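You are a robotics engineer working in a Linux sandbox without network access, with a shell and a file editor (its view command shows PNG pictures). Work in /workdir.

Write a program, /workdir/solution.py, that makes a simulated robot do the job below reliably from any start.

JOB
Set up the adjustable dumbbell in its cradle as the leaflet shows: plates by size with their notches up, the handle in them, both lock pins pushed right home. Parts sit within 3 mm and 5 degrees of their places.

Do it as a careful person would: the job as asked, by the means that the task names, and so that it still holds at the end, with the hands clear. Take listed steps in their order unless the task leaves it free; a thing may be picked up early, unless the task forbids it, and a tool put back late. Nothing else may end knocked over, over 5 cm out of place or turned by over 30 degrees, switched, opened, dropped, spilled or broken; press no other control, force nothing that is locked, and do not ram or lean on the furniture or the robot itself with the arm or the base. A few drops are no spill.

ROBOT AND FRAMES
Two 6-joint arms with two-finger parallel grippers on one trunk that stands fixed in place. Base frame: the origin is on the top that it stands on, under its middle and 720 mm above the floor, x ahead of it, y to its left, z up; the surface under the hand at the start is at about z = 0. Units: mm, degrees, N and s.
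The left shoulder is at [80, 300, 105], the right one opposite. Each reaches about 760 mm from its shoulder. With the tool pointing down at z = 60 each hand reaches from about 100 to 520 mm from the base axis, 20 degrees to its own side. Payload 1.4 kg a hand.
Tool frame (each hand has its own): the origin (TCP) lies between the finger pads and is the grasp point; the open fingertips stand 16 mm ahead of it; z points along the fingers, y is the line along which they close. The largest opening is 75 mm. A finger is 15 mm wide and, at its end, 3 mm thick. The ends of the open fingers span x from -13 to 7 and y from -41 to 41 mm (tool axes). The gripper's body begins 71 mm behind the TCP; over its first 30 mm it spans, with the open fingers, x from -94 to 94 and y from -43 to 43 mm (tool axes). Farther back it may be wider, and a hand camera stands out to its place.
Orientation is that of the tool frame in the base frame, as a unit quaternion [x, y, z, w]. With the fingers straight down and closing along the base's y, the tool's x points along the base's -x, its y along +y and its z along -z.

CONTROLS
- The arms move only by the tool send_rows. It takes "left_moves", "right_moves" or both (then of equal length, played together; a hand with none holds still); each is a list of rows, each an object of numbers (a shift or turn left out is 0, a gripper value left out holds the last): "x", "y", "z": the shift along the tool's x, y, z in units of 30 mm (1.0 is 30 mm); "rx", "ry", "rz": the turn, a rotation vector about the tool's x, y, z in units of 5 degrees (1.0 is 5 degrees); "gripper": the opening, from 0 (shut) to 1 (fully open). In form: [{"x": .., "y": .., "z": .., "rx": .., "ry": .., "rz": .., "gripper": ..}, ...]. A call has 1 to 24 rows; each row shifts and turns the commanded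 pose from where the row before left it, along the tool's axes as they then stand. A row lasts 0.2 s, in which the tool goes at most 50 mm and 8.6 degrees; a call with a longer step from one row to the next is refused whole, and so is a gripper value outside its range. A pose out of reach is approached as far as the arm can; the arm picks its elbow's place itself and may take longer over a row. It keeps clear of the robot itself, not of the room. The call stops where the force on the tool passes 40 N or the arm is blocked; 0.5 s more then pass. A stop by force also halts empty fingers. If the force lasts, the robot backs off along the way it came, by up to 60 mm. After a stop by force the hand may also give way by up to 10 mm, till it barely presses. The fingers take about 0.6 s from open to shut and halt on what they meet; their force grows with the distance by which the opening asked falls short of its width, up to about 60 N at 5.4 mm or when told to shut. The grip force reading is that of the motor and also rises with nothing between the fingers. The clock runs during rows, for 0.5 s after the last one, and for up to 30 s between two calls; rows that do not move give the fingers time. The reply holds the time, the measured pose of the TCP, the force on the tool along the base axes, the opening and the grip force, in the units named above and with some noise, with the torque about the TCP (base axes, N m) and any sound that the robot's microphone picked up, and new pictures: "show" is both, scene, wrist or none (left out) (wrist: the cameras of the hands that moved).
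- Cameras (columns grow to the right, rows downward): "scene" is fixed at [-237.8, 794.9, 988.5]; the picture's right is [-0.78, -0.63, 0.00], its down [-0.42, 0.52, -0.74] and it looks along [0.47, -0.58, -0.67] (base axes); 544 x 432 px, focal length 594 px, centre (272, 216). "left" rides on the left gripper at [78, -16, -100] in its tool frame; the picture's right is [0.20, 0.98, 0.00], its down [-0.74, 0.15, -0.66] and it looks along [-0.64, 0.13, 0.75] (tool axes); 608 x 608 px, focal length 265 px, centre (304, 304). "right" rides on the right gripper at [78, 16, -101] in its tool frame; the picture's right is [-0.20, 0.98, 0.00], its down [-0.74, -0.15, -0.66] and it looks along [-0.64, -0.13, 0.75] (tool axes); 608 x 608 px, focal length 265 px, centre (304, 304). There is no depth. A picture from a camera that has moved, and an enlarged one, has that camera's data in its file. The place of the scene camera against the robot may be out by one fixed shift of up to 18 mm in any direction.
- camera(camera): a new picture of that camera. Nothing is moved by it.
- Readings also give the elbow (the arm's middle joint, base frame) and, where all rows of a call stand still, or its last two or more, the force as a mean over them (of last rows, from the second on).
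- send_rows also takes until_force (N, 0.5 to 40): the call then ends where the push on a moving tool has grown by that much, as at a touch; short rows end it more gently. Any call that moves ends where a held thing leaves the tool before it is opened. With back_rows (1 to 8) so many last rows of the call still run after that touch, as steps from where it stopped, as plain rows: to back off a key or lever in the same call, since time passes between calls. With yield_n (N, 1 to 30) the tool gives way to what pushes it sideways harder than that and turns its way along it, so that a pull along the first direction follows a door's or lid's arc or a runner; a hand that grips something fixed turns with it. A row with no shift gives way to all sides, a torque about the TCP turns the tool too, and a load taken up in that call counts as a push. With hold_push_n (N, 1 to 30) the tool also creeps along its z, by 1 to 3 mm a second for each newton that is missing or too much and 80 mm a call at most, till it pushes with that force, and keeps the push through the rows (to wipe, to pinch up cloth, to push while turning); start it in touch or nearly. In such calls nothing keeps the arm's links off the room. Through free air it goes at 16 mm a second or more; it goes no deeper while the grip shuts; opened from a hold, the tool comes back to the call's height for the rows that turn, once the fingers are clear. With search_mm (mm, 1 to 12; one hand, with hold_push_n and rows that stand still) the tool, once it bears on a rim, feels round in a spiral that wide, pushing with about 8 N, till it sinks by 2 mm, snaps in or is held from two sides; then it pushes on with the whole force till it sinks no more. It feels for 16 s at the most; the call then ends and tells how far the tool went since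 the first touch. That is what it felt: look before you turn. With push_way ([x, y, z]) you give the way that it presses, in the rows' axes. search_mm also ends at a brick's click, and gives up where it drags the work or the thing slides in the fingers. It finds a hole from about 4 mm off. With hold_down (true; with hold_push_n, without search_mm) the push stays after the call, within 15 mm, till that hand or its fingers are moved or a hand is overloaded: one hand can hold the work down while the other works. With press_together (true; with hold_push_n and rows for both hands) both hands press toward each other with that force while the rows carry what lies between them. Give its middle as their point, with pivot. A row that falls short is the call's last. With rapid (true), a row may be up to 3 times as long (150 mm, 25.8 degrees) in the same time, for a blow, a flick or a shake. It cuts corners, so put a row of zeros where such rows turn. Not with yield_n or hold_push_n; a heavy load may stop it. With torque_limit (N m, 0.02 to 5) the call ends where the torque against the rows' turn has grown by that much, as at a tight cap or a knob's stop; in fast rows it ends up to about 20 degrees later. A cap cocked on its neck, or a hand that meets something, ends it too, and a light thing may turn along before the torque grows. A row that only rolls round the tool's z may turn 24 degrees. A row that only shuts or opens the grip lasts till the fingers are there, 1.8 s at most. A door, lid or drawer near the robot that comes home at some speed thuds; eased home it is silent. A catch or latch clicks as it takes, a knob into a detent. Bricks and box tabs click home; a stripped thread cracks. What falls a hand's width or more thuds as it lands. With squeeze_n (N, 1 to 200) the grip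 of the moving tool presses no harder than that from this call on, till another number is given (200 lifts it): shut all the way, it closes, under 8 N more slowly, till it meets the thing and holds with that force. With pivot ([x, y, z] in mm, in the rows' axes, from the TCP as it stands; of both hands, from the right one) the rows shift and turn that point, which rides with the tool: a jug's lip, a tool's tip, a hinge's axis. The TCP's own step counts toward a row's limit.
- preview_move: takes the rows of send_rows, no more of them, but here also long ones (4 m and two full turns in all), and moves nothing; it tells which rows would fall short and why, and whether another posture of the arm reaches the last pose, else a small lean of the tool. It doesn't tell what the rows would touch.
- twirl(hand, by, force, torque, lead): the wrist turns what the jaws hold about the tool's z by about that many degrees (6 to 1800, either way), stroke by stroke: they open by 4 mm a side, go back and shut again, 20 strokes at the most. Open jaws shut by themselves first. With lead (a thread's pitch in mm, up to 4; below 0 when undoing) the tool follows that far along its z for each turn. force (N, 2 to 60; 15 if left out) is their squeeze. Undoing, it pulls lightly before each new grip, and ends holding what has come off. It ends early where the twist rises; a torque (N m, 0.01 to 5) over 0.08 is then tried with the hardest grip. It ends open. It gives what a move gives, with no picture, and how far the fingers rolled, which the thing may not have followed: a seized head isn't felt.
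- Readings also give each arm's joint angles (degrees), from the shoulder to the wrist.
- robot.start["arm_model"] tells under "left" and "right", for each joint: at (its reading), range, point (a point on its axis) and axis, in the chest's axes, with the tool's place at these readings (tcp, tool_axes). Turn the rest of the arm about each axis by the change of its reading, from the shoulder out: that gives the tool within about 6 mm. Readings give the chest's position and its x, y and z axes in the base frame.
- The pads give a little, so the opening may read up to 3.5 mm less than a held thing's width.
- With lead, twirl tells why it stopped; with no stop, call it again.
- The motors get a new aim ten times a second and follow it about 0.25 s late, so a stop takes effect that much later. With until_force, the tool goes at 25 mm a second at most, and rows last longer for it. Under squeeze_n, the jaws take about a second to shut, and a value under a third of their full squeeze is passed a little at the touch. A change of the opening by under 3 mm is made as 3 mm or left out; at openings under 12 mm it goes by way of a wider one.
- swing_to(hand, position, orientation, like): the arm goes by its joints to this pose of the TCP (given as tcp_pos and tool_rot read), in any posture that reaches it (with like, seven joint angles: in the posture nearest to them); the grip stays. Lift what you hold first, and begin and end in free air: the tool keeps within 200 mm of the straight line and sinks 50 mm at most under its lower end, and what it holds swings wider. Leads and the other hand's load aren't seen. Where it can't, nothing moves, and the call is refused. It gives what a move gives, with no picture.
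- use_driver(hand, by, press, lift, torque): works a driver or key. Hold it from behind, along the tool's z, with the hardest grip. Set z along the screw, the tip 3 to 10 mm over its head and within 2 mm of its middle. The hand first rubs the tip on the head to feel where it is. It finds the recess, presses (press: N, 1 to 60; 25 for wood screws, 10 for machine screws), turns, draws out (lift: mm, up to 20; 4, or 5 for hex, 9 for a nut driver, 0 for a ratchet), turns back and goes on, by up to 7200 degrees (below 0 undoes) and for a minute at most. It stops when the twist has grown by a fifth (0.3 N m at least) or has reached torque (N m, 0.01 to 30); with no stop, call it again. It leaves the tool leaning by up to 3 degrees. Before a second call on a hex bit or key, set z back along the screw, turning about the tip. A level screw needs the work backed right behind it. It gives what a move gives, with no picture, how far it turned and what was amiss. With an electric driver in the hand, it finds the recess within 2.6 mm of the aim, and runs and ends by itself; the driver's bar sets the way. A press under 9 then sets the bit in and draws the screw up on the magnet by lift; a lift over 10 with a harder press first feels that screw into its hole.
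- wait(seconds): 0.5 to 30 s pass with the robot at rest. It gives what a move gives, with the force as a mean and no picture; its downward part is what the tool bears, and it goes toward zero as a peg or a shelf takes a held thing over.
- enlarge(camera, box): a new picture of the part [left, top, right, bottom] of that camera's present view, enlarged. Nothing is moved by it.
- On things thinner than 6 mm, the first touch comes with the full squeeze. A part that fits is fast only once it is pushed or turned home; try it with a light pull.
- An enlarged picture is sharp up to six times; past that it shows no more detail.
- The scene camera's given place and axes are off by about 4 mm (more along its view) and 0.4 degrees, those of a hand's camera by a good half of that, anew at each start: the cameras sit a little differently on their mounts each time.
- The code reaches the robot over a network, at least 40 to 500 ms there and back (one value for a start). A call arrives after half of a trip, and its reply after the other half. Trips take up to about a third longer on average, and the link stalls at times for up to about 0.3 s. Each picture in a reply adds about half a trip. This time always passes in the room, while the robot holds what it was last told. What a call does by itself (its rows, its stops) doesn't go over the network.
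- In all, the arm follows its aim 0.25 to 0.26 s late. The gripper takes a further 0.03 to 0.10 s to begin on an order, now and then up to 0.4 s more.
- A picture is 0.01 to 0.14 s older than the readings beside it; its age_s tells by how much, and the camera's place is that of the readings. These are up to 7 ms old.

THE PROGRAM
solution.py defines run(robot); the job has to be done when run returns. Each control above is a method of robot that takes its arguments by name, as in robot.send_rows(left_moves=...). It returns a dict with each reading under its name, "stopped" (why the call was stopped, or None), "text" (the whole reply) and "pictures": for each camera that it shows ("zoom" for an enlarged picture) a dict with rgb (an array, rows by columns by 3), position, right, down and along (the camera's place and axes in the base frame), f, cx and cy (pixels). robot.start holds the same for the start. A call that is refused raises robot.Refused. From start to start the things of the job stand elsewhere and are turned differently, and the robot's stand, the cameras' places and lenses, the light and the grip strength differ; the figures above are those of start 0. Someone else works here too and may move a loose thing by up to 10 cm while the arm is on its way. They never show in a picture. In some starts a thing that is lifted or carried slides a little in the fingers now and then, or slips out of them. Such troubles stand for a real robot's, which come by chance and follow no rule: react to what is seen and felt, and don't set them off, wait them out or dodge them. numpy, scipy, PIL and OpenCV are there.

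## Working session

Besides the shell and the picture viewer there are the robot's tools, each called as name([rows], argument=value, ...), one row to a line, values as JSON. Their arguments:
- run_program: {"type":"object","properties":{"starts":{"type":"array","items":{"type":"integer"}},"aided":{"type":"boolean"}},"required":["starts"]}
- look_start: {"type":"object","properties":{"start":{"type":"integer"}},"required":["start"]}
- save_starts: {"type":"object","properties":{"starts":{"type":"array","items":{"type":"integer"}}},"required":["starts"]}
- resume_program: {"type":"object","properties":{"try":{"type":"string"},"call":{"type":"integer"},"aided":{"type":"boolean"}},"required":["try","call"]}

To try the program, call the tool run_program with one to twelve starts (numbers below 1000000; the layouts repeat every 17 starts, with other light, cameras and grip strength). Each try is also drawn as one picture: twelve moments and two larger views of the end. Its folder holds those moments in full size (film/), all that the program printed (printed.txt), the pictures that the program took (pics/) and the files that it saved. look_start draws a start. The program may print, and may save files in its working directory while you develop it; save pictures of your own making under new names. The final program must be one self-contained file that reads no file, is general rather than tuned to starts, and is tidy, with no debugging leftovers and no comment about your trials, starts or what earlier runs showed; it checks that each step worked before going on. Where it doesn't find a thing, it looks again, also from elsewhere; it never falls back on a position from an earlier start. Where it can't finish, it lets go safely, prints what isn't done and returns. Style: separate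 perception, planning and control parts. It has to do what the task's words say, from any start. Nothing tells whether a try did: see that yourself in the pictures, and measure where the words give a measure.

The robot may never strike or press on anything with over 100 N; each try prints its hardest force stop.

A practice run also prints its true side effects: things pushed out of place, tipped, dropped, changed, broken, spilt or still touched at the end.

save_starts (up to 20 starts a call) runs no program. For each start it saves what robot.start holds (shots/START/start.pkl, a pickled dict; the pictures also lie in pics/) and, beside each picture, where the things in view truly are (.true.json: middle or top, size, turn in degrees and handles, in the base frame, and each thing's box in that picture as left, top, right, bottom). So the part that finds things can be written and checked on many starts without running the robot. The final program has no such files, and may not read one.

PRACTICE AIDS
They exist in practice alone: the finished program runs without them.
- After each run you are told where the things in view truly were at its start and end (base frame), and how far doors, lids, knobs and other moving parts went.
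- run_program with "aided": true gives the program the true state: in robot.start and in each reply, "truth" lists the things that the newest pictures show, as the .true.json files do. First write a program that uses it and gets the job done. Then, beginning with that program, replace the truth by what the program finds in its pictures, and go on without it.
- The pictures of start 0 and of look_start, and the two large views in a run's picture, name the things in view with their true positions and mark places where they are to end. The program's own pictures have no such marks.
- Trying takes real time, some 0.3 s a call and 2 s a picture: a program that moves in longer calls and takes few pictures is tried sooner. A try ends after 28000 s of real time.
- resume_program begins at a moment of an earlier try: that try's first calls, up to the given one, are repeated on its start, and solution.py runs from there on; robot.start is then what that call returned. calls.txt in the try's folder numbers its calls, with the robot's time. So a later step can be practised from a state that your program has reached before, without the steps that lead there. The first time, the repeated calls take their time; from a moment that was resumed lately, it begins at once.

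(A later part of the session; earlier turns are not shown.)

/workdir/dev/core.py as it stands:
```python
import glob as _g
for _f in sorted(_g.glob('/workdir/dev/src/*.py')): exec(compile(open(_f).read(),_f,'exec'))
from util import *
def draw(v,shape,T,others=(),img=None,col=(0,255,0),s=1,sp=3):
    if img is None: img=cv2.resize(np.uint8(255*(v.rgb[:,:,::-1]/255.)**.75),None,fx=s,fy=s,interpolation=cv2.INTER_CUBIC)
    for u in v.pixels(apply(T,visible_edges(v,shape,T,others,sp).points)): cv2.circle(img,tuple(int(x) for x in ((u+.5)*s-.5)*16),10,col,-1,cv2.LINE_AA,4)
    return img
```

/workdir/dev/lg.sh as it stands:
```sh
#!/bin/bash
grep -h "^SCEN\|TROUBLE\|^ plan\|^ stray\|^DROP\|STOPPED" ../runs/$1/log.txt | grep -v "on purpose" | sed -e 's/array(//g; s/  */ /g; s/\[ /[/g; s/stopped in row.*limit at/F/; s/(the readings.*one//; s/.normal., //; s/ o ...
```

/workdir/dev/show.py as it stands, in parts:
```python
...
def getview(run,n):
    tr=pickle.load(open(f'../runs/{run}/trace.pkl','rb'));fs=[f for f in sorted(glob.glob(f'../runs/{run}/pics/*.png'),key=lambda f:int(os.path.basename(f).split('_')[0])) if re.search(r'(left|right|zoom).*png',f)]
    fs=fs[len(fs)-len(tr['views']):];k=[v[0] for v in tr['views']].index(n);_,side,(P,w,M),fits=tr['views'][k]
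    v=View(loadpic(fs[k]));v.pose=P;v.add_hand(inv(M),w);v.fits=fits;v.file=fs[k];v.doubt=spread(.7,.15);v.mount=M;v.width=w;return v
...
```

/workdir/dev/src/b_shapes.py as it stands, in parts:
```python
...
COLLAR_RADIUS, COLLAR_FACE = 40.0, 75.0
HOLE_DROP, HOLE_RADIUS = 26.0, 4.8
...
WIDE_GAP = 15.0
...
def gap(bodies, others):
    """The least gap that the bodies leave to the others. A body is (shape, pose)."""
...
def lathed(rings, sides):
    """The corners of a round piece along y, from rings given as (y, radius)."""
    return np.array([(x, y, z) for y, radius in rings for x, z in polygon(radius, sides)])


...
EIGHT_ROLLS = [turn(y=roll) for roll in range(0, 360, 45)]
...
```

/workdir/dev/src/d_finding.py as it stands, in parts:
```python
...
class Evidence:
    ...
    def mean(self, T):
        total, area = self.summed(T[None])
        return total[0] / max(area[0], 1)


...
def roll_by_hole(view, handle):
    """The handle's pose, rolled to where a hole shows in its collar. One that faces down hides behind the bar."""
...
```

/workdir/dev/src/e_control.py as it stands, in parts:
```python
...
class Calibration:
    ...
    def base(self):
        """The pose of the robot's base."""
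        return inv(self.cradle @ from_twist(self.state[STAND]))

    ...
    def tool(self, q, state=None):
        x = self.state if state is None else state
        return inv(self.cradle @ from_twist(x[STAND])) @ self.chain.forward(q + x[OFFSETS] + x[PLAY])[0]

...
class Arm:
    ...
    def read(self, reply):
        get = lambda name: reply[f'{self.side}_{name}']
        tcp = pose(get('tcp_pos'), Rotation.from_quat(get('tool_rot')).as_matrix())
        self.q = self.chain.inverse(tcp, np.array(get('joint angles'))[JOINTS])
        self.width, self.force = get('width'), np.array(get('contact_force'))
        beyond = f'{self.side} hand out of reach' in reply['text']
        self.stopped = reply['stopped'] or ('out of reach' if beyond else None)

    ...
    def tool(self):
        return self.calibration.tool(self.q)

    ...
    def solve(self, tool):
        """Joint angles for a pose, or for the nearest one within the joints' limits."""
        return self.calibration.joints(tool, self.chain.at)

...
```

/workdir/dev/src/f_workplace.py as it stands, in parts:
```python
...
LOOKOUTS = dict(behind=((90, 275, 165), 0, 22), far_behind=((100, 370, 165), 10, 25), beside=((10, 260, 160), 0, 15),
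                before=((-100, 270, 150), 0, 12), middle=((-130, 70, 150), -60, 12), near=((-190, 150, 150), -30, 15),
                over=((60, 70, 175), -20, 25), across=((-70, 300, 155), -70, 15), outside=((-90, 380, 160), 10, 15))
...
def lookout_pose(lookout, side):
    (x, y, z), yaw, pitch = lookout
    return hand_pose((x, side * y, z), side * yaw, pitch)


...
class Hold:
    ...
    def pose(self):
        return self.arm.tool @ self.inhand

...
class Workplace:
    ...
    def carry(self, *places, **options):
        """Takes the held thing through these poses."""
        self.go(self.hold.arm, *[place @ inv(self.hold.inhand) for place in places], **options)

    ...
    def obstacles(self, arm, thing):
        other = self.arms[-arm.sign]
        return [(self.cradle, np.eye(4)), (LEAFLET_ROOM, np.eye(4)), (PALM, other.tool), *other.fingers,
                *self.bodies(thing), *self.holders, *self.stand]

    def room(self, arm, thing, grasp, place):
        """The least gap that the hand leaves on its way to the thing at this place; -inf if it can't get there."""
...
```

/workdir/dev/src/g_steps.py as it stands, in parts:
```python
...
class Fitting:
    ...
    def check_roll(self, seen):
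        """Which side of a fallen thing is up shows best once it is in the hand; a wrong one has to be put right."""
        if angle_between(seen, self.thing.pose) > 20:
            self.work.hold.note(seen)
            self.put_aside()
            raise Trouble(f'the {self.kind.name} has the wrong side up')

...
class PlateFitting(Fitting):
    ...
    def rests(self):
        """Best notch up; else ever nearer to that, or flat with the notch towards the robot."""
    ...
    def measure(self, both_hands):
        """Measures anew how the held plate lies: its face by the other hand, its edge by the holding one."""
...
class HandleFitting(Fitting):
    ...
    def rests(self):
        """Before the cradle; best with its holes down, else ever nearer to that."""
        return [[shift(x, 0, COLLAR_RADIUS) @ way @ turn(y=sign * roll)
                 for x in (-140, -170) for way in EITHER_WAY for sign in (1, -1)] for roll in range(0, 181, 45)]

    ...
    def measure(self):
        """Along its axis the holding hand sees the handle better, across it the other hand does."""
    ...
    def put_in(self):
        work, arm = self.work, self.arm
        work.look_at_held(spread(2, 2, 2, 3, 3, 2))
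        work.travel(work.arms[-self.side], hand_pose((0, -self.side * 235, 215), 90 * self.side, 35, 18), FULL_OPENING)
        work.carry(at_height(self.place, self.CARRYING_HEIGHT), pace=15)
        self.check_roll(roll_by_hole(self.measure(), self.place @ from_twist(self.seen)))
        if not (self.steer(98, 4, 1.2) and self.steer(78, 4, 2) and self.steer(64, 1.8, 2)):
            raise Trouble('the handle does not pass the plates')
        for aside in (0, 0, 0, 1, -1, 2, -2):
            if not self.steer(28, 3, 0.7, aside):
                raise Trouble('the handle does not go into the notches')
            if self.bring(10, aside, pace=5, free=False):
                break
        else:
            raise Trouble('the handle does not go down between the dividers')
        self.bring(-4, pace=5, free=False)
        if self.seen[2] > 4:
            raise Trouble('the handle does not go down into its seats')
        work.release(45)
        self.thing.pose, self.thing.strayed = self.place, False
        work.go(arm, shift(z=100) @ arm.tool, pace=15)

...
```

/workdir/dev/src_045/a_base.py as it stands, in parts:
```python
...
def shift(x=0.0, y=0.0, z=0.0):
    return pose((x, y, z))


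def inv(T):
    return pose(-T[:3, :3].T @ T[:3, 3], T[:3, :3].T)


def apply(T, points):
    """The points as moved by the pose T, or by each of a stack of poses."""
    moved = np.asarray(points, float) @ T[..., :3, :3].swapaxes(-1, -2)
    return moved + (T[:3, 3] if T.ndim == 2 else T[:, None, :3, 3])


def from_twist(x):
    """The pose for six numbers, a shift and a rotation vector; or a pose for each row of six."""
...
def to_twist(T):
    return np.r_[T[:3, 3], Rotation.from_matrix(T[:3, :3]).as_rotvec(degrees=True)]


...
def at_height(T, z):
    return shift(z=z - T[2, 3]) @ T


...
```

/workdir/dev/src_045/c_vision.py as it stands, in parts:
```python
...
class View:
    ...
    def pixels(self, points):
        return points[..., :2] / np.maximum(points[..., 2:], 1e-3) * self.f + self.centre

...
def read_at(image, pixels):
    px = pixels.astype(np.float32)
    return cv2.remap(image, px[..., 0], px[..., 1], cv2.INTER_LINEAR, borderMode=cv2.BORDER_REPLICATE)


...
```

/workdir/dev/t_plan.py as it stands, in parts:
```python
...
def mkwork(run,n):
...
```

```bash
cd /workdir/dev; ./lg.sh 050_start604 190 60
```

```text
SCENARIO {}
 go 101 r [81. -291. 207.] err [7.5 -0.6 -55.2 -0.3 -2.7 -0.4] F [-1.7 -0.4 -1.5] w 0.0 STOPPED stopped in row 5 (right hand): the held thing left the tool; the commanded pose is now the mea
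TROUBLE 102 the red plate slipped out of the fingers
 stray 112 red plate 3 ([99.3, -293.1, 44.7, 0.7, 0.5, -0.5]), [0.01, 1. , 0.01]), 'up', [0.01, -0.01, 1. ]), 'true-est [-0.3 -0.9 0.3] y-91.0 t0')
 go 209 r [83. -327. 219.] err [11. -1.3 -36.2 -0.7 -3.9 -0.1] F [-0.6 -0.7 -2.4] w 0.0 STOPPED stopped in row 6 (right hand): the held thing left the tool; the commanded pose is now the mea
TROUBLE 210 the blue plate slipped out of the fingers
 stray 220 blue plate 3 ([-12. , -333.4, 46. , 1.3, -135. , 0.5]), [-0.02, 1. , -0. ]), 'up', [-0.71, -0.01, -0.71]), 'true-est [1. -0.6 -0. ] y-89.0 t135')
 plan 12 grasp [36. 0. -27. 0. -70. 0.] 10.0 tool [-19. -334. 91. -2. 155. 0.] rest [-130. -160. 46. -20. -88. -20.]
 plan 28 grasp [46. -0. -3. 116. -0. -138.] 10.0 tool [-128. -161. 92. -173. 38. 15.] rest [-40. -390. 46. -60. -13. -144.]
 plan 22 grasp [-34. 0. 30. 0. 125. 0.] 10.0 tool [-40. -393. 92. -37. 166. 3.] rest [-40. -390. 46. 0. 0. 25.]
 go 274 r [-40. -391. 232.] err [3.5 -0.5 -71.4 -0.4 -1.1 -0. ] F [-1.5 0.1 -1.4] w 0.0 STOPPED stopped in row 7 (right hand): the held thing left the tool; the commanded pose is now the mea
TROUBLE 275 the blue plate slipped out of the fingers
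 stray 285 blue plate 3 ([24.5, -361.2, 46. , -26.9, 132.8, 11.1]), [-0.39, 0.92, -0. ]), 'up', [0.65, 0.28, -0.71]), 'true-est [-0.5 0.2 -0. ] y113.0 t135')
 plan 20 grasp [-30. 0. -34. 0. 35. 0.] 10.0 tool [22. -362. 92. -34. 167. 3.] rest [-40. -390. 46. -20. 88. 20.]
 plan 24 grasp [-46. 0. -3. 0. 80. 0.] 10.0 tool [-41. -393. 92. -37. 166. 3.] rest [-40. -390. 46. -10. 44. 24.]
 go 316 r [-41. -392. 233.] err [1.7 -1.1 -45.2 -0.8 -1.4 -0.2] F [-2.2 0.4 -1.4] w 0.0 STOPPED stopped in row 9 (right hand): the held thing left the tool; the commanded pose is now the mea
TROUBLE 317 the blue plate slipped out of the fingers
 stray 327 blue plate 3 ([-19.9, -336.2, 5. , 79.9, 49.3, 49.3]), [0., 0., 1.]), 'up', [0.89, -0.45, -0. ]), 'true-est [0.9 0.2 -0. ] y-8.0 t90')
 plan 3 grasp [-29. 13. 4. 54. 54. -78.] 34.0 tool [-30. -364. 18. 37. 156. -7.] rest [-130. -160. 5. 42. -101. -101.]
 go 338 r [-28. -363. 159.] err [9.4 -3.1 -86.8 -1.1 -3. 0. ] F [-0.5 -0.2 -1.4] w 0.0 STOPPED stopped in row 5 (right hand): the held thing left the tool; the commanded pose is now the meas
TROUBLE 339 the blue plate slipped out of the fingers
 stray 350 blue plate 3 ([-13.8, -339.1, 5. , 80. , 48.9, 48.9]), [0., 0., 1.]), 'up', [0.89, -0.46, -0. ]), 'true-est [-1.2 0.1 -0. ] y-5.0 t90')
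 plan 3 grasp [-29. 13. 4. 54. 54. -78.] 34.0 tool [-24. -367. 18. 38. 156. -7.] rest [-130. -160. 5. 42. -101. -101.]
 plan 1 grasp [29. -12. 5. -62. 62. 74.] 34.0 tool [-115. -137. 17. -162. 67. 14.] rest [-40. -390. 5. -42. -101. 101.]
TROUBLE 377 the blue plate is not where it was
 stray 389 blue plate 3 ([-197.2, -127.4, 28.7, 10.9, -102.4, -79.4]), [0.36, 0.38, 0.85]), 'up', [-0.69, 0.73, -0.03]), 'true-est [-1.8 -7.6 -23.7] y153.0 t90')
 plan 3 grasp [26. 13. -13. 96. -62. 8.] 37.5 tool [-200. -147. 53. -7. 163. -33.] rest [-10. -265. 46. 69. -0. 166.]
TROUBLE 392 the blue plate is not where it was
 stray 402 blue plate 3 None
 stray 404 blue plate 4 None
 stray 406 blue plate 5 ([-199.7, -137.2, 14.1, -73.8, -34.2, 37.1]), [-0.1 , 0.16, -0.98]), 'up', [-0.72, 0.67, 0.18]), 'true-est [0.7 2.2 -9.1] y153.0 t90')
 plan 1 grasp [18. -11. -20. -42. 101. 101.] 37.5 tool [-171. -139. 22. -127. 123. 16.] rest [-130. -160. 5. -85. -35. 35.]
TROUBLE 418 the blue plate was missed by the grip
 stray 429 blue plate 3 None
 stray 431 blue plate 4 None
 stray 433 blue plate 5 ([-197.2, -136.8, 17.7, -69.6, -30.2, 41.2]), [-0.21, 0.18, -0.96]), 'up', [-0.71, 0.65, 0.28]), 'true-est [-1.8 1.8 -12.7] y159.0 t90')
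 plan 9 grasp [29. -13. 18. -94. -94. -49.] 34.0 tool [-188. -106. 35. 58. 151. -11.] rest [-10. -265. 46. 0. 0. -25.]
TROUBLE 436 the blue plate is not where it was
 stray 447 blue plate 3 None
 stray 449 blue plate 4 None
 stray 451 blue plate 5 ([-198.8, -134.9, 5. , -84.9, -35.2, 35.2]), [-0., 0., -1.]), 'up', [-0.71, 0.71, 0. ]), 'true-est [-0.2 -0.1 -0. ] y159.0 t90')
 plan 7 grasp [29. -12. 13. -77. -77. -64.] 34.0 tool [-188. -105. 17. 65. 158. -6.] rest [-10. -265. 5. -69. -69. 69.]
 plan 2 grasp [29. -13. 15. -84. -84. -59.] 34.0 tool [-25. -234. 18. -0. 160. -0.] rest [-20. -330. 5. -69. -69. 69.]
 plan 4 grasp [29. -13. 15. -84. -84. -59.] 34.0 tool [-34. -299. 18. -0. 160. -0.] rest [-10. -265. 5. -69. -69. 69.]
 plan 2 grasp [29. -13. 15. -84. -84. -59.] 34.0 tool [-23. -235. 18. -0. 160. -0.] rest [-20. -330. 5. -69. -69. 69.]
TROUBLE 531 the blue plate still lies wrong
 plan 4 grasp [29. -13. 15. -84. -84. -59.] 34.0 tool [-33. -300. 18. -0. 160. -0.] rest [-10. -265. 5. -69. -69. 69.]
 plan 2 grasp [29. -13. 15. -84. -84. -59.] 34.0 tool [-23. -236. 18. -0. 160. -0.] rest [-20. -330. 5. -69. -69. 69.]
 plan 4 grasp [29. -13. 15. -84. -84. -59.] 34.0 tool [-34. -304. 18. -0. 160. -0.] rest [-10. -265. 5. -69. -69. 69.]
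 plan 2 grasp [29. -13. 15. -84. -84. -59.] 34.0 tool [-24. -235. 18. -0. 160. -0.] rest [-20. -330. 5. -69. -69. 69.]
 go 604 r [-35. -300. 62.] err [6.4 9.2 106.3 -0.6 -2. -0.1] F [2.2 0.1 0.8] w 0.0 STOPPED stopped in row 5 (right hand): the held thing left the tool; the commanded pose is now the measured
TROUBLE 605 the blue plate slipped out of the fingers
 stray 615 blue plate 3 ([-14.2, -300.7, 5. , 69.3, -69.3, -69.3]), [0., 0., 1.]), 'up', [-1., -0., 0.]), 'true-est [0.2 1.7 -0. ] y-171.0 t90')
 plan 3 grasp [-29. 13. 15. 84. -84. 59.] 34.0 tool [-29. -272. 18. -0. 160. 0.] rest [-10. -265. 5. 69. -69. -69.]
 go 626 r [-27. -270. 160.] err [10.9 -0.8 -89.3 -0.6 -3.3 -0.3] F [-0.7 0.5 -2.2] w 0.0 STOPPED stopped in row 5 (right hand): the held thing left the tool; the commanded pose is now the me
TROUBLE 627 the blue plate slipped out of the fingers
 stray 638 blue plate 3 ([-16.1, -298. , 5. , 69. , -69.8, -69.8]), [0., 0., 1.]), 'up', [-1. , 0.01, 0. ]), 'true-est [-1.9 -0. -0. ] y-163.0 t90')
 plan 4 grasp [-29. 13. 15. 84. -84. 59.] 34.0 tool [-30. -269. 18. 1. 160. -0.] rest [-10. -265. 5. 69. -69. -69.]
 plan 2 grasp [29. -13. 15. -84. -84. -59.] 34.0 tool [-23. -236. 18. -0. 160. -0.] rest [-20. -330. 5. -69. -69. 69.]
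 plan 4 grasp [29. -13. 15. -84. -84. -59.] 34.0 tool [-33. -302. 18. -0. 160. -0.] rest [-10. -265. 5. -69. -69. 69.]
```

```bash
cd /workdir/dev; sed -n '/^== push the left/,$p' ../runs/050_start611/log.txt | grep -v orient | sed 's/  */ /g' | cut -c1-170 | head -90
```

```text
== push the left lock pin home call 394 t None real 1299
 go 395 r [ -29. -181. 236.] err [-0.8 -1.4 0.9 -0.1 0.1 -0.4] F [ 0.3 -1. 0.1] w 74.4 
 go 398 l [-117. 347. 111.] err [-2.3 -0.8 -2.3 0.3 0.3 0.2] F [-0.1 0.6 1.1] w 50.1 
 sight 399 yellow 0.49 132 [-125. 322. 11.3 0.2 -0. -0.4] true-est [5.2 3. 0.8] y-1.0 t90
 go 400 l [-125. 344. 65.] err [-0.4 0.1 -0.5 -0.3 -0. 0.6] F [1. 0.2 0.9] w 50.1 
 sight 401 yellow 0.49 130 [-124.3 323.4 11.7 -0. 0. -0.1] true-est [4.4 1.6 0.3] y-1.0 t90
 go 402 l [-124. 345. 36.] err [-0.8 0.1 -0.5 -0.1 0. 0.1] F [-1.4 -0.6 0.2] w 50.1 
 sight 403 yellow 0.50 130 [-124.4 324.7 13.5 -0.3 0. -0.1] true-est [ 4.5 0.3 -1.7] y-1.0 t90
 go 404 l [-124. 346. 23.] err [-0.5 -0.5 -0.1 0.2 0. 0. ] F [ 0.1 -1.2 0.7] w 50.1 
 grip 405 0 22.5 
 go 406 l [-125. 346. 68.] err [ 3.6 2.1 0.8 0.9 -0.6 -0.1] F [ 0.3 -0.1 -2.7] w 22.5 
 go 407 l [-71. 351. 52.] err [ 0.6 0.9 -2.1 0.2 0.1 0.3] F [-2.1 -0.7 -1. ] w 22.5 
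 sight 408 yellow 0.86 121 [-69.6 330.5 43. 0.2 0.3 0.2] true-est [ 4.5 1.5 -2.8] y-12.0 t90
 sight 408 yellow 0.86 121 [-69.6 330.6 43. 0.2 0.3 0.2] true-est [ 4.5 1.4 -2.9] y-12.0 t90
 go 409 l [ -0. 289. 65.] err [-1. -0.1 -1.7 0.3 0.3 -0.1] F [-0.7 -0.3 0. ] w 22.5 
 go 411 l [ -0. 286. 43.] err [-1.6 -0.8 -0. -0.4 0.3 -0.3] F [-1. -0.2 0.3] w 22.5 
 sight 412 dark_red 0.70 86 [ -0.1 157.8 36.1 -0. 0. 0. ] 
 go 413 l [ 3. 294. 69.] err [ 0.6 1. -1.1 -0.1 -0.2 -0.1] F [-0.3 -0.6 -1.1] w 22.5 
 go 414 l [ 0. 280. 51.] err [ 0.1 0.2 0.6 -0.1 0.1 0. ] F [ 0.1 0.3 -0.6] w 22.5 
 sight 415 dark_red 0.85 65 [ 0.1 157.8 35.8 0. 0. -0. ] 
 go 416 l [ -0. 264. 44.] err [ 0.3 -0.9 -0.5 -0.7 0.3 0.2] F [ 1.4 1. -0.4] w 22.5 
 go 418 l [ -0. 234. 43.] err [-0.1 -1.2 0.5 -0.8 0.2 0.1] F [1.5 1.6 0.3] w 22.5 
 go 420 l [ -0. 204. 43.] err [-0.2 -1.3 1.1 -0.8 0.7 0.4] F [0.7 0.4 0.4] w 22.5 
 go 422 l [ -0. 180. 43.] err [-1.2 11.4 1. 1. 0.6 0.8] F [-0.9 11.5 6.3] w 22.5 
 grip 425 50 49.5 
 go 426 l [ -2. 238. 56.] err [ 0.9 -0.3 -0.1 -0.3 0.2 -0.1] F [-1.8 -0.8 0.4] w 49.5 
 grip 427 0 0.0 
 go 428 l [ 0. 220. 45.] err [-1.7 -0.1 -0.4 -0.4 0.6 0.2] F [-0.5 0. -0.3] w 0.0 
 go 430 l [ 0. 195. 45.] err [ 4.2 10.8 -4.3 2.4 -0.3 1.5] F [ 2.2 6.5 -0.8] w 0.0 
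 go 431 l [ 0. 195. 45.] err [ 1.7 8.1 -5.9 1.8 0.1 0.8] F [-0.9 18. -0.3] w 0.0 
 go 432 l [ 2. 248. 51.] err [ 0.8 1.2 -1.1 0.6 -0.2 -0.1] F [ 0.3 -0.7 -0.3] w 0.0 
 sight 433 yellow 0.35 47 [ 0.3 170.7 35.8 -0. 0. -0. ] true-est [0.7 0.3 0.2] y5.0 t91
 grip 434 0 0.0 
 go 435 l [ 0. 220. 45.] err [-0.5 -1.6 0.9 -0.5 -0.2 0.3] F [ 0.6 -0.3 0.1] w 0.0 
 go 437 l [ 0. 195. 45.] err [ 3.5 11.1 -3.2 2.1 -0.5 1.5] F [ 1.6 5.6 -1. ] w 0.0 
 go 438 l [ 0. 195. 45.] err [ 4.6 8.2 -1.7 1.6 -0.8 0.7] F [-0.5 18.2 -1.8] w 0.0 
 go 439 l [ 5. 248. 56.] err [ 0.6 1.5 0. 0.6 -0.4 -0.2] F [-0.9 -0.8 -0.4] w 0.0 
 sight 440 yellow 0.42 48 [ 0.3 171. 35.8 -0. 0. -0. ] true-est [ 0.7 -0. 0.2] y5.0 t91
 grip 441 0 0.0 
 go 442 l [ 0. 220. 45.] err [-0.9 -1.6 0.4 -0.6 0.4 0.3] F [ 0. -0.3 0.6] w 0.0 
 go 444 l [ 0. 195. 45.] err [ 3. 10.9 -4.3 2.4 -0.2 1.3] F [ 1. 5. -1.3] w 0.0 
 go 445 l [ 0. 195. 45.] err [ 1.7 7.9 -5. 2. -0.1 0.5] F [ 0.1 18.7 0. ] w 0.0 
 go 446 l [ 2. 248. 52.] err [ 0.6 1.3 -0.1 0.5 -0. -0.5] F [-1.1 -0.8 -0.4] w 0.0 
 sight 447 yellow 0.49 47 [ -0. 170.8 35.9 0. 0. 0. ] true-est [1. 0.2 0.1] y5.0 t91
 grip 448 0 0.0 
 go 449 l [ 0. 220. 45.] err [-0.1 -0.9 2.2 -0.4 -0.4 0.3] F [0.2 0.9 0.1] w 0.0 
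 go 451 l [ 0. 195. 45.] err [ 3.3 10.9 -3.7 1.9 -0. 1.2] F [ 1.5 5.9 -0.2] w 0.0 
 go 452 l [ 0. 195. 45.] err [ 6.4 7.7 -2.4 1.4 -0.9 1.6] F [ 1.1 18.3 0.8] w 0.0 
 go 453 l [ 6. 247. 55.] err [ 0.2 1.6 -1.3 0.5 0. -0.3] F [-1.1 -0.2 -1. ] w 0.0 
 sight 454 yellow 0.47 46 [ 0. 170.8 35.9 -0. 0. -0. ] true-est [1. 0.2 0.1] y5.0 t91
 grip 455 0 0.0 
 go 456 l [ 0. 220. 45.] err [-0.7 -2.2 -0.2 -0.6 0.4 0.4] F [-1. 0.5 0.7] w 0.0 
 go 458 l [ 0. 195. 45.] err [ 2.6 11.1 -4.8 2.5 -0.3 1.1] F [ 1.7 5.4 -1.1] w 0.0 
 go 459 l [ 0. 195. 45.] err [ 4.6 7.9 -2.9 2. -0.2 1.1] F [-0.7 17.6 -0.5] w 0.0 
 go 460 l [ 5. 248. 54.] err [ 0.9 1.2 -0.1 0.5 -0.1 -0.1] F [-1.6 -0.1 -0.2] w 0.0 
TROUBLE 460 the lock pin does not sit right
== push the left lock pin home call 460 t 955.1 real 1473
 sight 461 yellow 0.45 47 [ 0.1 170.8 35.9 -0. 0. -0. ] true-est [0.9 0.2 0.1] y5.0 t91
 grip 462 0 0.0 
 go 463 l [ 0. 220. 45.] err [-1.1 -0.3 1.2 -0.4 0.1 0.1] F [0.8 0.1 0.8] w 0.0 
 go 465 l [ 0. 195. 45.] err [ 3.8 10.9 -3.7 2. -0.3 1.3] F [ 0.7 5.8 -0.7] w 0.0 
 go 466 l [ 0. 195. 45.] err [ 3. 7.9 -6.6 1.4 0.5 1.3] F [-1. 18.7 -0.8] w 0.0 
 go 467 l [ 3. 248. 51.] err [ 0.3 0.8 -1. 0.3 -0. -0.4] F [-0.7 -0.4 -0.3] w 0.0 
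 sight 468 yellow 0.50 45 [ 0.1 170.8 35.9 -0. 0. -0. ] true-est [0.9 0.2 0.1] y5.0 t91
 grip 469 0 0.0 
 go 470 l [ 0. 220. 45.] err [-0.1 -1.4 1.3 -0.2 -0. 0.3] F [1.7 0.9 0. ] w 0.0 
 go 472 l [ 0. 195. 45.] err [ 3.5 10.9 -4.5 2.1 -0.3 1.3] F [0.4 6.3 0. ] w 0.0 
 go 473 l [ 0. 195. 45.] err [ 7. 8.1 -2.8 1.4 -0.2 1.5] F [-0.4 18.1 -0.6] w 0.0 
 go 474 l [ 7. 248. 54.] err [ 1.2 2.6 -1.2 0.5 -0.3 -0.2] F [-1.7 -1.1 0.7] w 0.0 
 sight 475 yellow 0.53 42 [ 0.1 170.7 35.9 -0. -0. -0. ] true-est [0.9 0.3 0.1] y5.0 t91
 grip 476 0 0.0 
 go 477 l [ 0. 220. 45.] err [-0.4 -1.3 1.8 -0.6 -0.1 0.1] F [0.9 0. 1.1] w 0.0 
 go 479 l [ 0. 195. 45.] err [ 3.1 10.5 -5.8 2.5 0.1 1.3] F [1.4 6.4 0.4] w 0.0 
 go 480 l [ 0. 195. 45.] err [ 2.1 7.7 -4.2 2. -0.4 0.5] F [ 0.6 18.6 -1.3] w 0.0 
 go 481 l [ 2. 247. 53.] err [-0.1 1.4 -1.6 0.3 0.3 -0.3] F [-0.4 -0.9 0.5] w 0.0 
 sight 482 yellow 0.39 47 [ 0.4 170.4 35.8 -0. 0. -0. ] true-est [0.6 0.6 0.2] y5.0 t91
 grip 483 0 0.0 
 go 484 l [ 0. 219. 45.] err [-0.7 -1.7 1.5 -0.5 0. -0. ] F [ 0.8 0.2 -0.2] w 0.0 
 go 486 l [ 0. 195. 45.] err [ 3.6 10.6 -4.4 2.1 -0.1 1.6] F [ 1.3 6. -0.1] w 0.0 
 go 487 l [ 0. 195. 45.] err [ 5.5 7.7 -4.1 1.6 -0.6 0.9] F [-1.7 16.5 -1.4] w 0.0 
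 go 488 l [ 6. 247. 53.] err [ 0.4 0.8 -0.5 0.4 0.1 -0.1] F [-1.5 -0.1 0.1] w 0.0 
TROUBLE 488 the lock pin does not sit right
== push the left lock pin home call 488 t 1017.8 real 1549
 sight 489 yellow 0.43 46 [ 0.2 170.7 35.9 -0. 0. -0. ] true-est [0.8 0.3 0.1] y4.0 t91
 grip 490 0 0.0 
 go 491 l [ 0. 220. 45.] err [-1.1 -1.2 0.7 -0.3 -0.1 0.3] F [ 1.5 -0.6 0.5] w 0.0 
 go 493 l [ 0. 195. 45.] err [ 3.9 10.7 -4.4 1.9 -0.3 1.5] F [ 0.4 5.7 -0.8] w 0.0 
 go 494 l [ 0. 195. 45.] err [ 7. 7.8 -3.1 1.5 -0.8 0.7] F [-0.4 17.9 -0.6] w 0.0 
 go 495 l [ 7. 248. 54.] err [ 1.3 1.8 -0.9 0.5 -0.1 -0.1] F [-0.7 -0.5 -0.5] w 0.0 
 sight 496 yellow 0.53 49 [ 0.2 170.6 35.9 -0. 0. -0. ] true-est [0.8 0.4 0.1] y4.0 t91
```

```bash
cd /workdir/dev; sed -n '/^== lay the handle/,/^== push the left/p' ../runs/050_start611/log.txt | grep -v "orient\|^left_\|^time" | sed 's/  */ /g' | cut -c1-175 | head -70
```

```text
== lay the handle in the plates call 302 t None real 848
 go 303 r [-132. -73. 166.] err [-0.8 -2.2 0.5 0.1 -0.4 -0. ] F [0.3 0.6 0.7] w 75.0 
 sight 304 orange 0.59 336 [-120.3 12.4 38.8 0.6 0.1 -3.8] true-est [-0.7 -1.4 1.2] y-94.0 t0
 found handle [[-120.0, 12.0, 39.0, 1.0, 0.0, -4.0]]
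 go 305 r [-121. 12. 142.] err [-0.7 0.8 2.2 0.5 -0.3 -0. ] F [ 0.2 1.6 -0.1] w 60.0 
 sight 306 orange 0.61 327 [-120.9 11.5 39. 0.8 -0. -3.5] true-est [-0.1 -0.5 1. ] y-94.0 t0
 go 307 r [-122. 11. 92.] err [ 0.8 0.4 -1.2 -0.3 -0.2 -0.2] F [-0.1 1.2 1.1] w 60.0 
 sight 308 orange 0.53 286 [-119.9 12.2 38.4 1.1 0. -3.2] true-est [-1.1 -1.2 1.6] y-94.0 t0
 go 309 r [-121. 12. 41.] err [ 0.4 0.2 -0.3 -0.2 -0. -0.1] F [0.1 0.4 0.9] w 60.0 
 grip 310 0 27.0 
 go 311 r [-121. 12. 170.] err [ 5.3 4.6 -19.6 3.1 -1.8 0.2] F [ 0.1 -1. -1.8] w 0.0 STOPPED stopped in row 10 (right hand): the held thing left the tool; the commanded pose i
 grip 312 0 0.0 
TROUBLE 312 the handle slipped out of the fingers
== lay the handle in the plates call 312 t 615.3 real 906
 go 313 r [ -29. -181. 236.] err [-1.1 -0. -0.3 -0.4 -0.1 -0.2] F [0.5 0.3 1. ] w 75.0 
 go 315 l [-103. 270. 166.] err [-0.7 0.2 -0.7 -0. 0.4 0.7] F [-1.2 0. -1.3] w 75.0 
 sight 316 yellow 0.48 141 [-117.5 324.9 12. 0. -0. -0.3] true-est [-2.3 0.1 0. ] y-1.0 t90
 found lock pin [[-117.0, 325.0, 12.0, 0.0, -0.0, -0.0]]
 go 317 l [-132. 73. 166.] err [-0.6 -1.2 -0.2 -0. 1. -0.2] F [-0.9 1. -1.6] w 75.0 
 found lock pin []
 go 319 l [-86. 100. 180.] err [-0.2 1.6 -1.3 0.3 0.1 0.3] F [ 0.2 -1.1 1.3] w 75.0 
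 go 321 l [-65. 155. 180.] err [-0.8 -0.5 0.3 -0.2 0. 0.1] F [ 1.5 -0.1 0.1] w 75.0 
 go 323 l [-11. 100. 190.] err [ 1. -0.3 -0. 0.1 -0.2 -0.1] F [-1.3 1.3 -1.3] w 75.0 
 sight 324 orange 0.00 0 [-127.2 11.2 36.8 -179.8 -2.2 0.5] true-est [-0.8 0.8 3.2] y-89.0 t45
 sight 324 orange 0.69 189 [-127.6 11.6 39.2 179.4 1.3 0. ] true-est [-0.4 0.4 0.8] y-89.0 t45
 sight 324 orange 0.72 361 [-127.4 10.3 38.3 179.5 1.7 0.2] true-est [-0.6 1.7 1.7] y-89.0 t45
 stray 324 handle 3 (array([-127.4, 10.3, 40. , -0. , -0. , 1.1]), 'normal', array([-0.02, 1. , -0. ]), 'up', array([-0., 0., 1.]), 'true-est [-0.6 1.7 -0. ] y-89.0 t45')
 go 325 l [-94. 379. 175.] err [-0.9 -0.6 -1.3 0.1 0.3 -0.3] F [-0.5 -0.8 -1.3] w 75.0 
 go 326 r [-128. 10. 143.] err [ 0.1 0.5 -0.9 0.1 0.6 -0.4] F [1.2 0.3 0. ] w 60.0 
 sight 327 orange 0.59 317 [-127.1 13. 38.7 0.7 0.3 1.2] true-est [-0.9 -1. 1.3] y-89.0 t45
 go 328 r [-128. 13. 93.] err [-0.8 -0. -2. -0.2 0.3 0.3] F [ 0.3 -0.5 0.6] w 60.0 
 sight 329 orange 0.53 284 [-127.4 12.6 39.6 0.6 -0. 1.4] true-est [-0.6 -0.6 0.4] y-89.0 t45
 go 330 r [-128. 12. 43.] err [-0.4 0.3 -0.3 0.2 0.1 -0.3] F [ 0. -0.2 0.1] w 60.0 
 grip 331 0 27.6 
 go 332 r [-128. 12. 171.] err [ 2. -0.1 0.7 0.5 0. 0.1] F [-0.6 -1.2 -7.4] w 27.6 
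 sight 333 orange 0.54 167 [-125.9 12.9 168.7 0.4 0.7 1.3] true-est [-2.1 0.1 0.3] y-88.0 t45
 go 334 l [ -4. 244. 227.] err [ 0.7 -0.2 -0.1 -0. -0.1 -0. ] F [-1.6 0.9 -0.6] w 75.0 
 go 335 r [ -1. 1. 172.] err [ 0.5 0.4 1.4 0. -0.3 0. ] F [-1.8 -1.5 -7. ] w 27.6 
 sight 336 orange 0.47 162 [ 1.3 2.5 169.7 0.1 -0.5 0.1] true-est [-1.3 -0.5 1.3] y-90.0 t46
 sight 337 orange 0.61 180 [ -0.1 0.9 170. 0.6 -0.5 0.3] true-est [0.1 1.1 1. ] y-90.0 t46
 go 338 r [ 0. 2. 166.] err [ 0.4 0.1 0.2 0.3 -0. -0.4] F [-0.8 0.1 -5.1] w 27.6 
 sight 339 orange 0.57 164 [ 2.4 1.8 163.1 0.1 -0.1 -0.2] true-est [-1.4 -0.8 1.9] y-90.0 t45
 sight 340 orange 0.61 195 [ 0.8 0.3 163.5 0.4 -0.1 -0.3] true-est [0.2 0.7 0.5] y-90.0 t45
 go 341 r [ 0. 2. 165.] err [-1.1 0.8 1. -0.1 -0.2 0.4] F [-0.3 -0.3 -5.8] w 27.6 
 sight 342 orange 0.56 163 [ 2.5 1.5 162.6 -0.4 -0.3 0.2] true-est [-1.5 -0.5 1.4] y-90.0 t45
 sight 343 orange 0.59 200 [ 1.4 0.1 163.3 -0.1 -0.3 0.1] true-est [-0.4 0.9 0.7] y-90.0 t45
 go 344 r [ -0. 2. 145.] err [ 0.2 0.4 -3.6 -0.1 0.4 -0.3] F [ 1.4 1.2 -5. ] w 27.6 
 sight 345 orange 0.60 162 [ 1.9 3.1 138.8 -0.3 0.4 -0. ] true-est [-1.9 -1.1 1.2] y-90.0 t45
 sight 346 orange 0.59 194 [ 0.6 2. 139.5 0.1 0.4 -0.1] true-est [-0.6 -0. 0.5] y-90.0 t45
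 go 347 r [ 0. 2. 144.] err [-0.3 -2. -2. -0.7 0.6 0.2] F [ 0.7 0.1 -6.6] w 27.6 
 sight 348 orange 0.60 163 [ 1.2 0.6 139.5 -0.8 0.6 0.4] true-est [-1.2 -0.6 1.5] y-90.0 t44
 sight 349 orange 0.56 194 [ -0.3 -0.4 140.1 -0.4 0.6 0.3] true-est [ 0.3 -0.6 0.9] y-90.0 t44
 go 350 r [ 0. 2. 131.] err [-0.5 2. 0.6 0.2 -0.1 -0.1] F [ 2.8 1.5 -6.2] w 27.6 
 sight 351 orange 0.61 165 [ 3.2 2.2 129.4 -0.2 -0.1 -0.2] true-est [-1.2 -1.2 1.6] y-90.0 t45
 sight 352 orange 0.58 199 [ 1.6 0.7 130. 0.3 -0.2 -0.4] true-est [0.4 0.3 1. ] y-90.0 t45
 go 353 r [ 0. 2. 131.] err [ 0.5 1.2 1.1 0.3 -0.2 -0. ] F [ 1. 0.4 -5.2] w 27.6 
 sight 354 orange 0.62 165 [ 3. 2.9 129.3 0. 0.1 0.1] true-est [-2. -0.9 1.7] y-90.0 t45
 sight 355 orange 0.58 195 [ 1.3 1.4 129.9 0.4 0. 0.1] true-est [-0.3 0.6 1.1] y-90.0 t45
 go 356 r [ 0. 2. 130.] err [-0.3 -0.3 0.1 0. -0.1 0.3] F [ 1.7 1.7 -5.9] w 27.6 
 sight 357 orange 0.60 165 [ 2.6 1.8 126.9 -0.3 0.2 0.2] true-est [-1.6 -0.8 2.1] y-90.0 t45
 sight 358 orange 0.55 193 [ 1. 0.6 127.4 0.1 0.1 0.2] true-est [0. 0.4 1.6] y-90.0 t45
 go 359 r [ 0. 2. 96.] err [-0.7 -0.6 3. -0.2 -0.1 -0. ] F [ 1.3 1.1 -5.9] w 27.6 
 sight 360 orange 0.60 137 [ 1.9 0.5 96.7 -0.3 0.1 -0. ] true-est [-1.9 -0.5 1.3] y-90.0 t45
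 sight 361 orange 0.56 190 [ 0.4 -0.6 97.2 -0.2 0. -0.1] true-est [-0.4 0.6 0.8] y-90.0 t45
 go 362 r [ 0. 2. 75.] err [-0. 1.2 8.4 0.7 -0.3 -0.1] F [-1.4 -1.1 0.4] w 27.6 
 sight 363 orange 0.45 143 [ 2.1 2.9 80.7 2.1 -0.2 0.1] true-est [-2.1 -0.9 1.3] y-90.0 t45
 sight 364 orange 0.46 177 [ 0.8 1.8 81.5 2.4 -0.1 0.3] true-est [-0.8 0.2 0.5] y-90.0 t45
 go 365 r [-0. 1. 95.] err [-0.5 -0. 0.7 0.1 -0.3 0.1] F [ 0. -1.1 -6.2] w 27.6 
 sight 366 orange 0.59 153 [ 1.5 1.3 93.4 0.5 -0.1 -0. ] true-est [-1.5 -0.3 0.6] y-90.0 t45
 sight 367 orange 0.55 186 [-0. 0.4 94. 0.5 -0. 0. ] true-est [0. 0.6 1. ] y-90.0 t45
```

```bash
cd /workdir/dev; cat show.py | head -50; python3 -W ignore show.py 050_start611 2 1.0 "(100,100,508,508)" 337 340 361 364
```

```text
"""show.py run cols scale crop call..."""
from core import *
import re,os
KIND={k.colour:k for k in[HANDLE,PIN,*PLATES.values()]}
def getview(run,n):
    tr=pickle.load(open(f'../runs/{run}/trace.pkl','rb'));fs=[f for f in sorted(glob.glob(f'../runs/{run}/pics/*.png'),key=lambda f:int(os.path.basename(f).split('_')[0])) if re.search(r'(left|right|zoom).*png',f)]
    fs=fs[len(fs)-len(tr['views']):];k=[v[0] for v in tr['views']].index(n);_,side,(P,w,M),fits=tr['views'][k]
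    v=View(loadpic(fs[k]));v.pose=P;v.add_hand(inv(M),w);v.fits=fits;v.file=fs[k];v.doubt=spread(.7,.15);v.mount=M;v.width=w;return v
if __name__=='__main__':
    run=sys.argv[1];cols=int(sys.argv[2]);s=float(sys.argv[3]);crop=eval(sys.argv[4]);ims=[]
    for n in sys.argv[5:]:
        v=getview(run,int(n));im=cv2.resize(np.uint8(255*(v.rgb[:,:,::-1]/255.)**.7),None,fx=s,fy=s,interpolation=cv2.INTER_CUBIC)
        if v.fits:
            c,T,_=max(v.fits,key=lambda f:f[2]);draw(v,KIND[c].shape,inv(v.pose)@T,img=im,s=s)
        im=im[int(crop[1]*s):int(crop[3]*s),int(crop[0]*s):int(crop[2]*s)].copy();cv2.putText(im,n,(4,16),0,.55,(0,255,255));ims.append(im)
    ims+=[ims[0]*0]*(-len(ims)%cols);cv2.imwrite('/tmp/a.png',np.vstack([np.hstack(ims[k:k+cols]) for k in range(0,len(ims),cols)]))
_TR={}
def truth_at(run,n):
    if run not in _TR: _TR[run]=pickle.load(open(f'../runs/{run}/calls.pkl','rb'))[0]
    t=[c for c in _TR[run] if c[0]==n][0][3]['truth'];return t['things'] if isinstance(t,dict) else t
def state_at(run,n):
    st=pickle.load(open(f'../runs/{run}/trace.pkl','rb'))['states'];k=max(k for k in st if k<n);return st[k][0],pickle.loads(st[k][1])
def resized(v,s):
    p=dict(rgb=cv2.resize(v.rgb,None,fx=s,fy=s,interpolation=cv2.INTER_AREA),position=v.reported[:3,3],right=v.reported[:3,0],down=v.reported[:3,1],along=v.reported[:3,2]);s=p['rgb'].shape[0]/v.rgb.shape[0]
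    p.update(f=v.f*s,cx=(v.centre[0]+.5)*s,cy=(v.centre[1]+.5)*s);w=View(p);w.pose,w.doubt,w.fits=v.pose,v.doubt,v.fits;w.add_hand(inv(v.mount),v.width);return w
```

View /tmp/a.png

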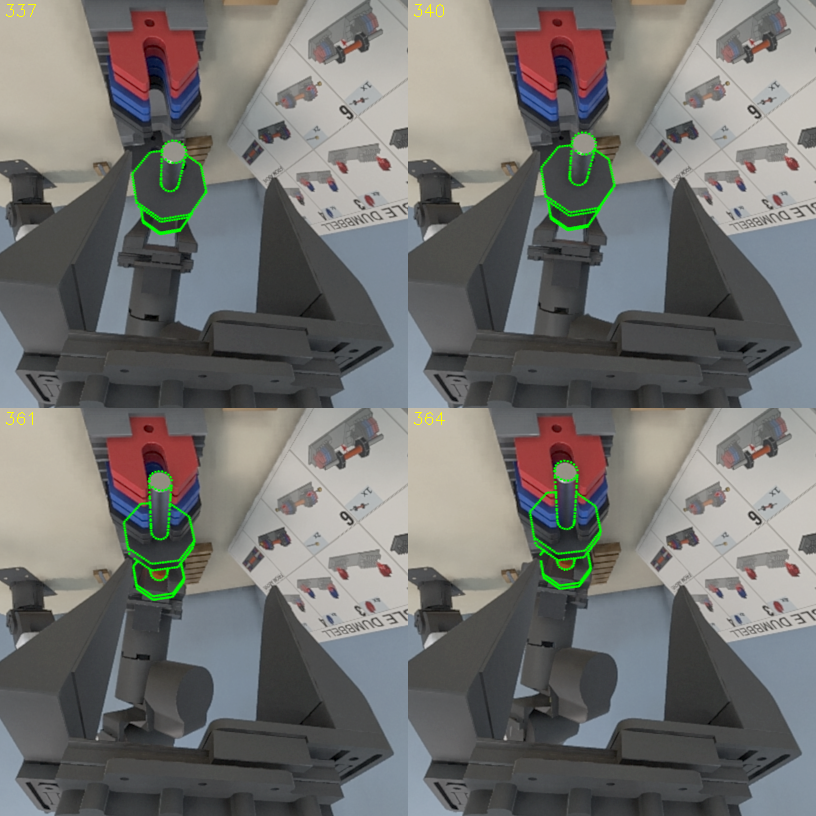

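```bash
cd /workdir/dev; cat > t_hr.py <<'P'
from show import *
def dark(view,handle):
    face = np.sign(apply(inv(handle), view.pose[:3, 3])[1]) * COLLAR_FACE
    rings = [lathed([(face, radius)], 12) - [0, 0, HOLE_DROP] for radius in (2, 7.5)]
    def darkness(T):
        inner, outer = read_at(view.tone, view.pixels(apply(inv(view.pose) @ T, rings))).mean(2)
        return np.percentile(outer, 20) - np.percentile(inner, 30)
    return np.array([darkness(T) for T in handle@EIGHT_ROLLS]),face
if __name__=='__main__':
    ims=[]
    for run,n in [(sys.argv[1],int(x)) for x in sys.argv[2:]]:
        v=getview(run,n);T=max(v.fits,key=lambda f:f[2])[1];d,face=dark(v,T);print(n,d.round(2))
        p=apply(inv(v.pose)@T,[0,face,0]);c=v.pixels(p);h=v.f*55/np.linalg.norm(p)*1.3
        im=cv2.getRectSubPix(np.uint8(np.clip(255*(v.rgb[:,:,::-1]/110.)**.9,0,255)),(int(2*h),int(2*h)),tuple(c));ims.append(cv2.resize(im,(400,400),interpolation=cv2.INTER_CUBIC))
    cv2.imwrite('/tmp/a.png',np.hstack(ims))
P
python3 -W ignore t_hr.py 050_start611 337 340 346
```

```text
337 [-0.36 -0.05 -0.04 -0.02 -0.02 -0.04 -0.04  0.2 ]
340 [-0.39 -0.04 -0.05 -0.01 -0.03 -0.03 -0.05 -0.17]
346 [-0.54 -0.1  -0.04 -0.01 -0.02 -0.03 -0.07  0.77]
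```

View /tmp/a.png

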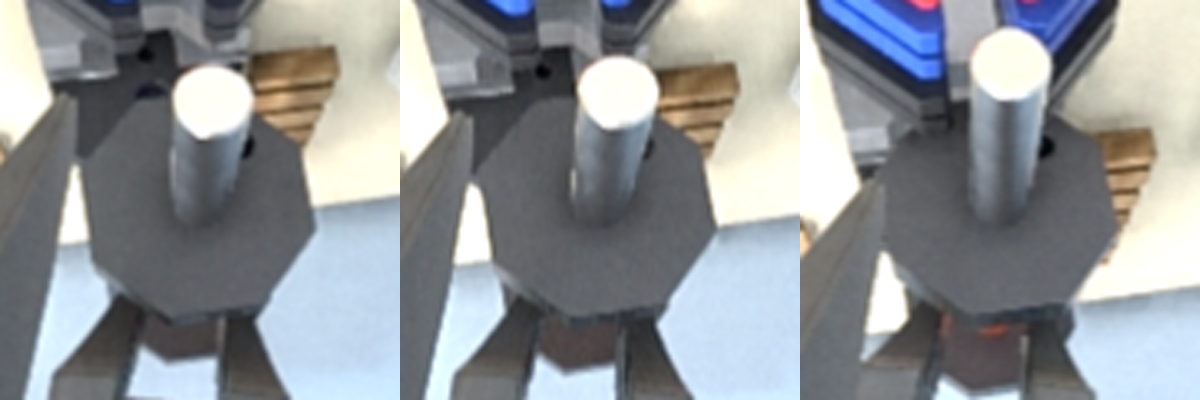

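```bash
cd /workdir/dev; python3 - <<'P'
def sub(f,a,b):
    s=open(f).read(); assert s.count(a)==1,(f,a,s.count(a)); open(f,'w').write(s.replace(a,b))
sub('src/g_steps.py','''        work.carry(at_height(self.place, self.CARRYING_HEIGHT), pace=15)
        self.check_roll(roll_by_hole(self.measure(), self.place @ from_twist(self.seen)))
''','''        for x in (-60, 0):       # from each of these places the bar hides another part of the collar
            work.carry(at_height(shift(x) @ self.place, self.CARRYING_HEIGHT), pace=15)
            self.check_roll(roll_by_hole(self.measure(), self.place @ from_twist(self.seen)))
''')
P
./mk.sh; cat core.py | head -20; cat > t_604.py <<'P'
from t_plan import *
w=mkwork('050_start604',531);w.seats={};t=[t for t in w.loose if t.strayed][0];a=w.arms[-1];w.arms[1].q=w.arms[1].solve(lookout_pose(LOOKOUTS['outside'],1))
f=PlateFitting(w,'blue',-1,2);print([(x.kind.colour,to_twist(x.pose).round().tolist()) for x in w.loose if x.pose[1,3]<100],a.calibration.base[:3,3])
def table(place):
    t.pose=place;G=[(w.room(a,t,g,place),g) for g in f.other_grasps];G=[(r,g) for r,g in G if r>-8]
    for r,g in G:
        best=[max([w.room(a,t,g,rest) for rest in group if gap([(t.kind.shape,shift(z=WIDE_GAP)@rest)],w.obstacles(a,t))>10],default=-99) for group in f.rests()[:3]]
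        print('  room',round(r,1),'toolz',g.tool(place)[:3,2].round(2),'x',g.tool(place)[:3,0].round(2),'tcp',g.pose[:3,3].round(),g.shaky,np.round(best,1))
if __name__=='__main__':
  print(to_twist(t.pose).round());table(t.pose)
P
time python3 -W ignore t_604.py
```

```text
import glob as _g
for _f in sorted(_g.glob('/workdir/dev/src/*.py')): exec(compile(open(_f).read(),_f,'exec'))
from util import *
def draw(v,shape,T,others=(),img=None,col=(0,255,0),s=1,sp=3):
    if img is None: img=cv2.resize(np.uint8(255*(v.rgb[:,:,::-1]/255.)**.75),None,fx=s,fy=s,interpolation=cv2.INTER_CUBIC)
    for u in v.pixels(apply(T,visible_edges(v,shape,T,others,sp).points)): cv2.circle(img,tuple(int(x) for x in ((u+.5)*s-.5)*16),10,col,-1,cv2.LINE_AA,4)
    return img
[('black', [105.0, -371.0, 52.0, 0.0, 0.0, -1.0]), ('black', [105.0, -257.0, 52.0, 0.0, 0.0, -0.0]), ('yellow', [-119.0, -324.0, 12.0, -0.0, -0.0, -180.0]), ('orange', [-144.0, 19.0, 40.0, 0.0, 0.0, -21.0]), ('blue', [-18.0, -329.0, 5.0, -69.0, -69.0, 69.0])] [-346.18   15.34   -0.92]
[ -18. -329.    5.  -69.  -69.   69.]
  room 10.0 toolz [ 0.34  0.   -0.94] x [-0.94 -0.   -0.34] tcp [ 29. -13.  15.] False [-inf -inf -inf]
  room 10.0 toolz [ 0.17 -0.   -0.98] x [-0.98 -0.   -0.17] tcp [ 29. -12.  13.] False [-inf -inf -inf]
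  room 10.0 toolz [ 0.34  0.   -0.94] x [-0.94  0.   -0.34] tcp [-29. -13.  15.] False [-inf -inf -inf]
  room 10.0 toolz [ 0.17  0.   -0.98] x [-0.98  0.   -0.17] tcp [-29. -12.  13.] False [-inf -inf -inf]
  room 10.0 toolz [ 0.41 -0.41 -0.82] x [-0.58  0.58 -0.57] tcp [ 26. -13. -13.] True [-inf  10. -inf]
  room 10.0 toolz [ 0.24 -0.24 -0.94] x [-0.66  0.66 -0.34] tcp [ 23. -13. -15.] True [-inf -inf -inf]
  room 4.5 toolz [ 0.12 -0.12 -0.98] x [-0.7   0.7  -0.17] tcp [ 22. -12. -16.] True [-inf -inf -inf]
  room 10.0 toolz [ 0.41  0.41 -0.82] x [-0.58 -0.58 -0.57] tcp [-26. -13. -13.] True [-inf  10. -inf]
  room -0.5 toolz [ 0.24  0.24 -0.94] x [-0.66 -0.66 -0.34] tcp [-23. -13. -15.] True [-inf -inf -inf]
  room -2.7 toolz [ 0.12  0.12 -0.98] x [-0.7  -0.7  -0.17] tcp [-22. -12. -16.] True [-inf -inf -inf]
  room 5.4 toolz [-0.  0. -1.] x [ 0.71  0.71 -0.  ] tcp [-18. -11. -20.] True [-inf -inf -inf]
real	0m2.319s
user	0m2.565s
sys	0m0.048s
```

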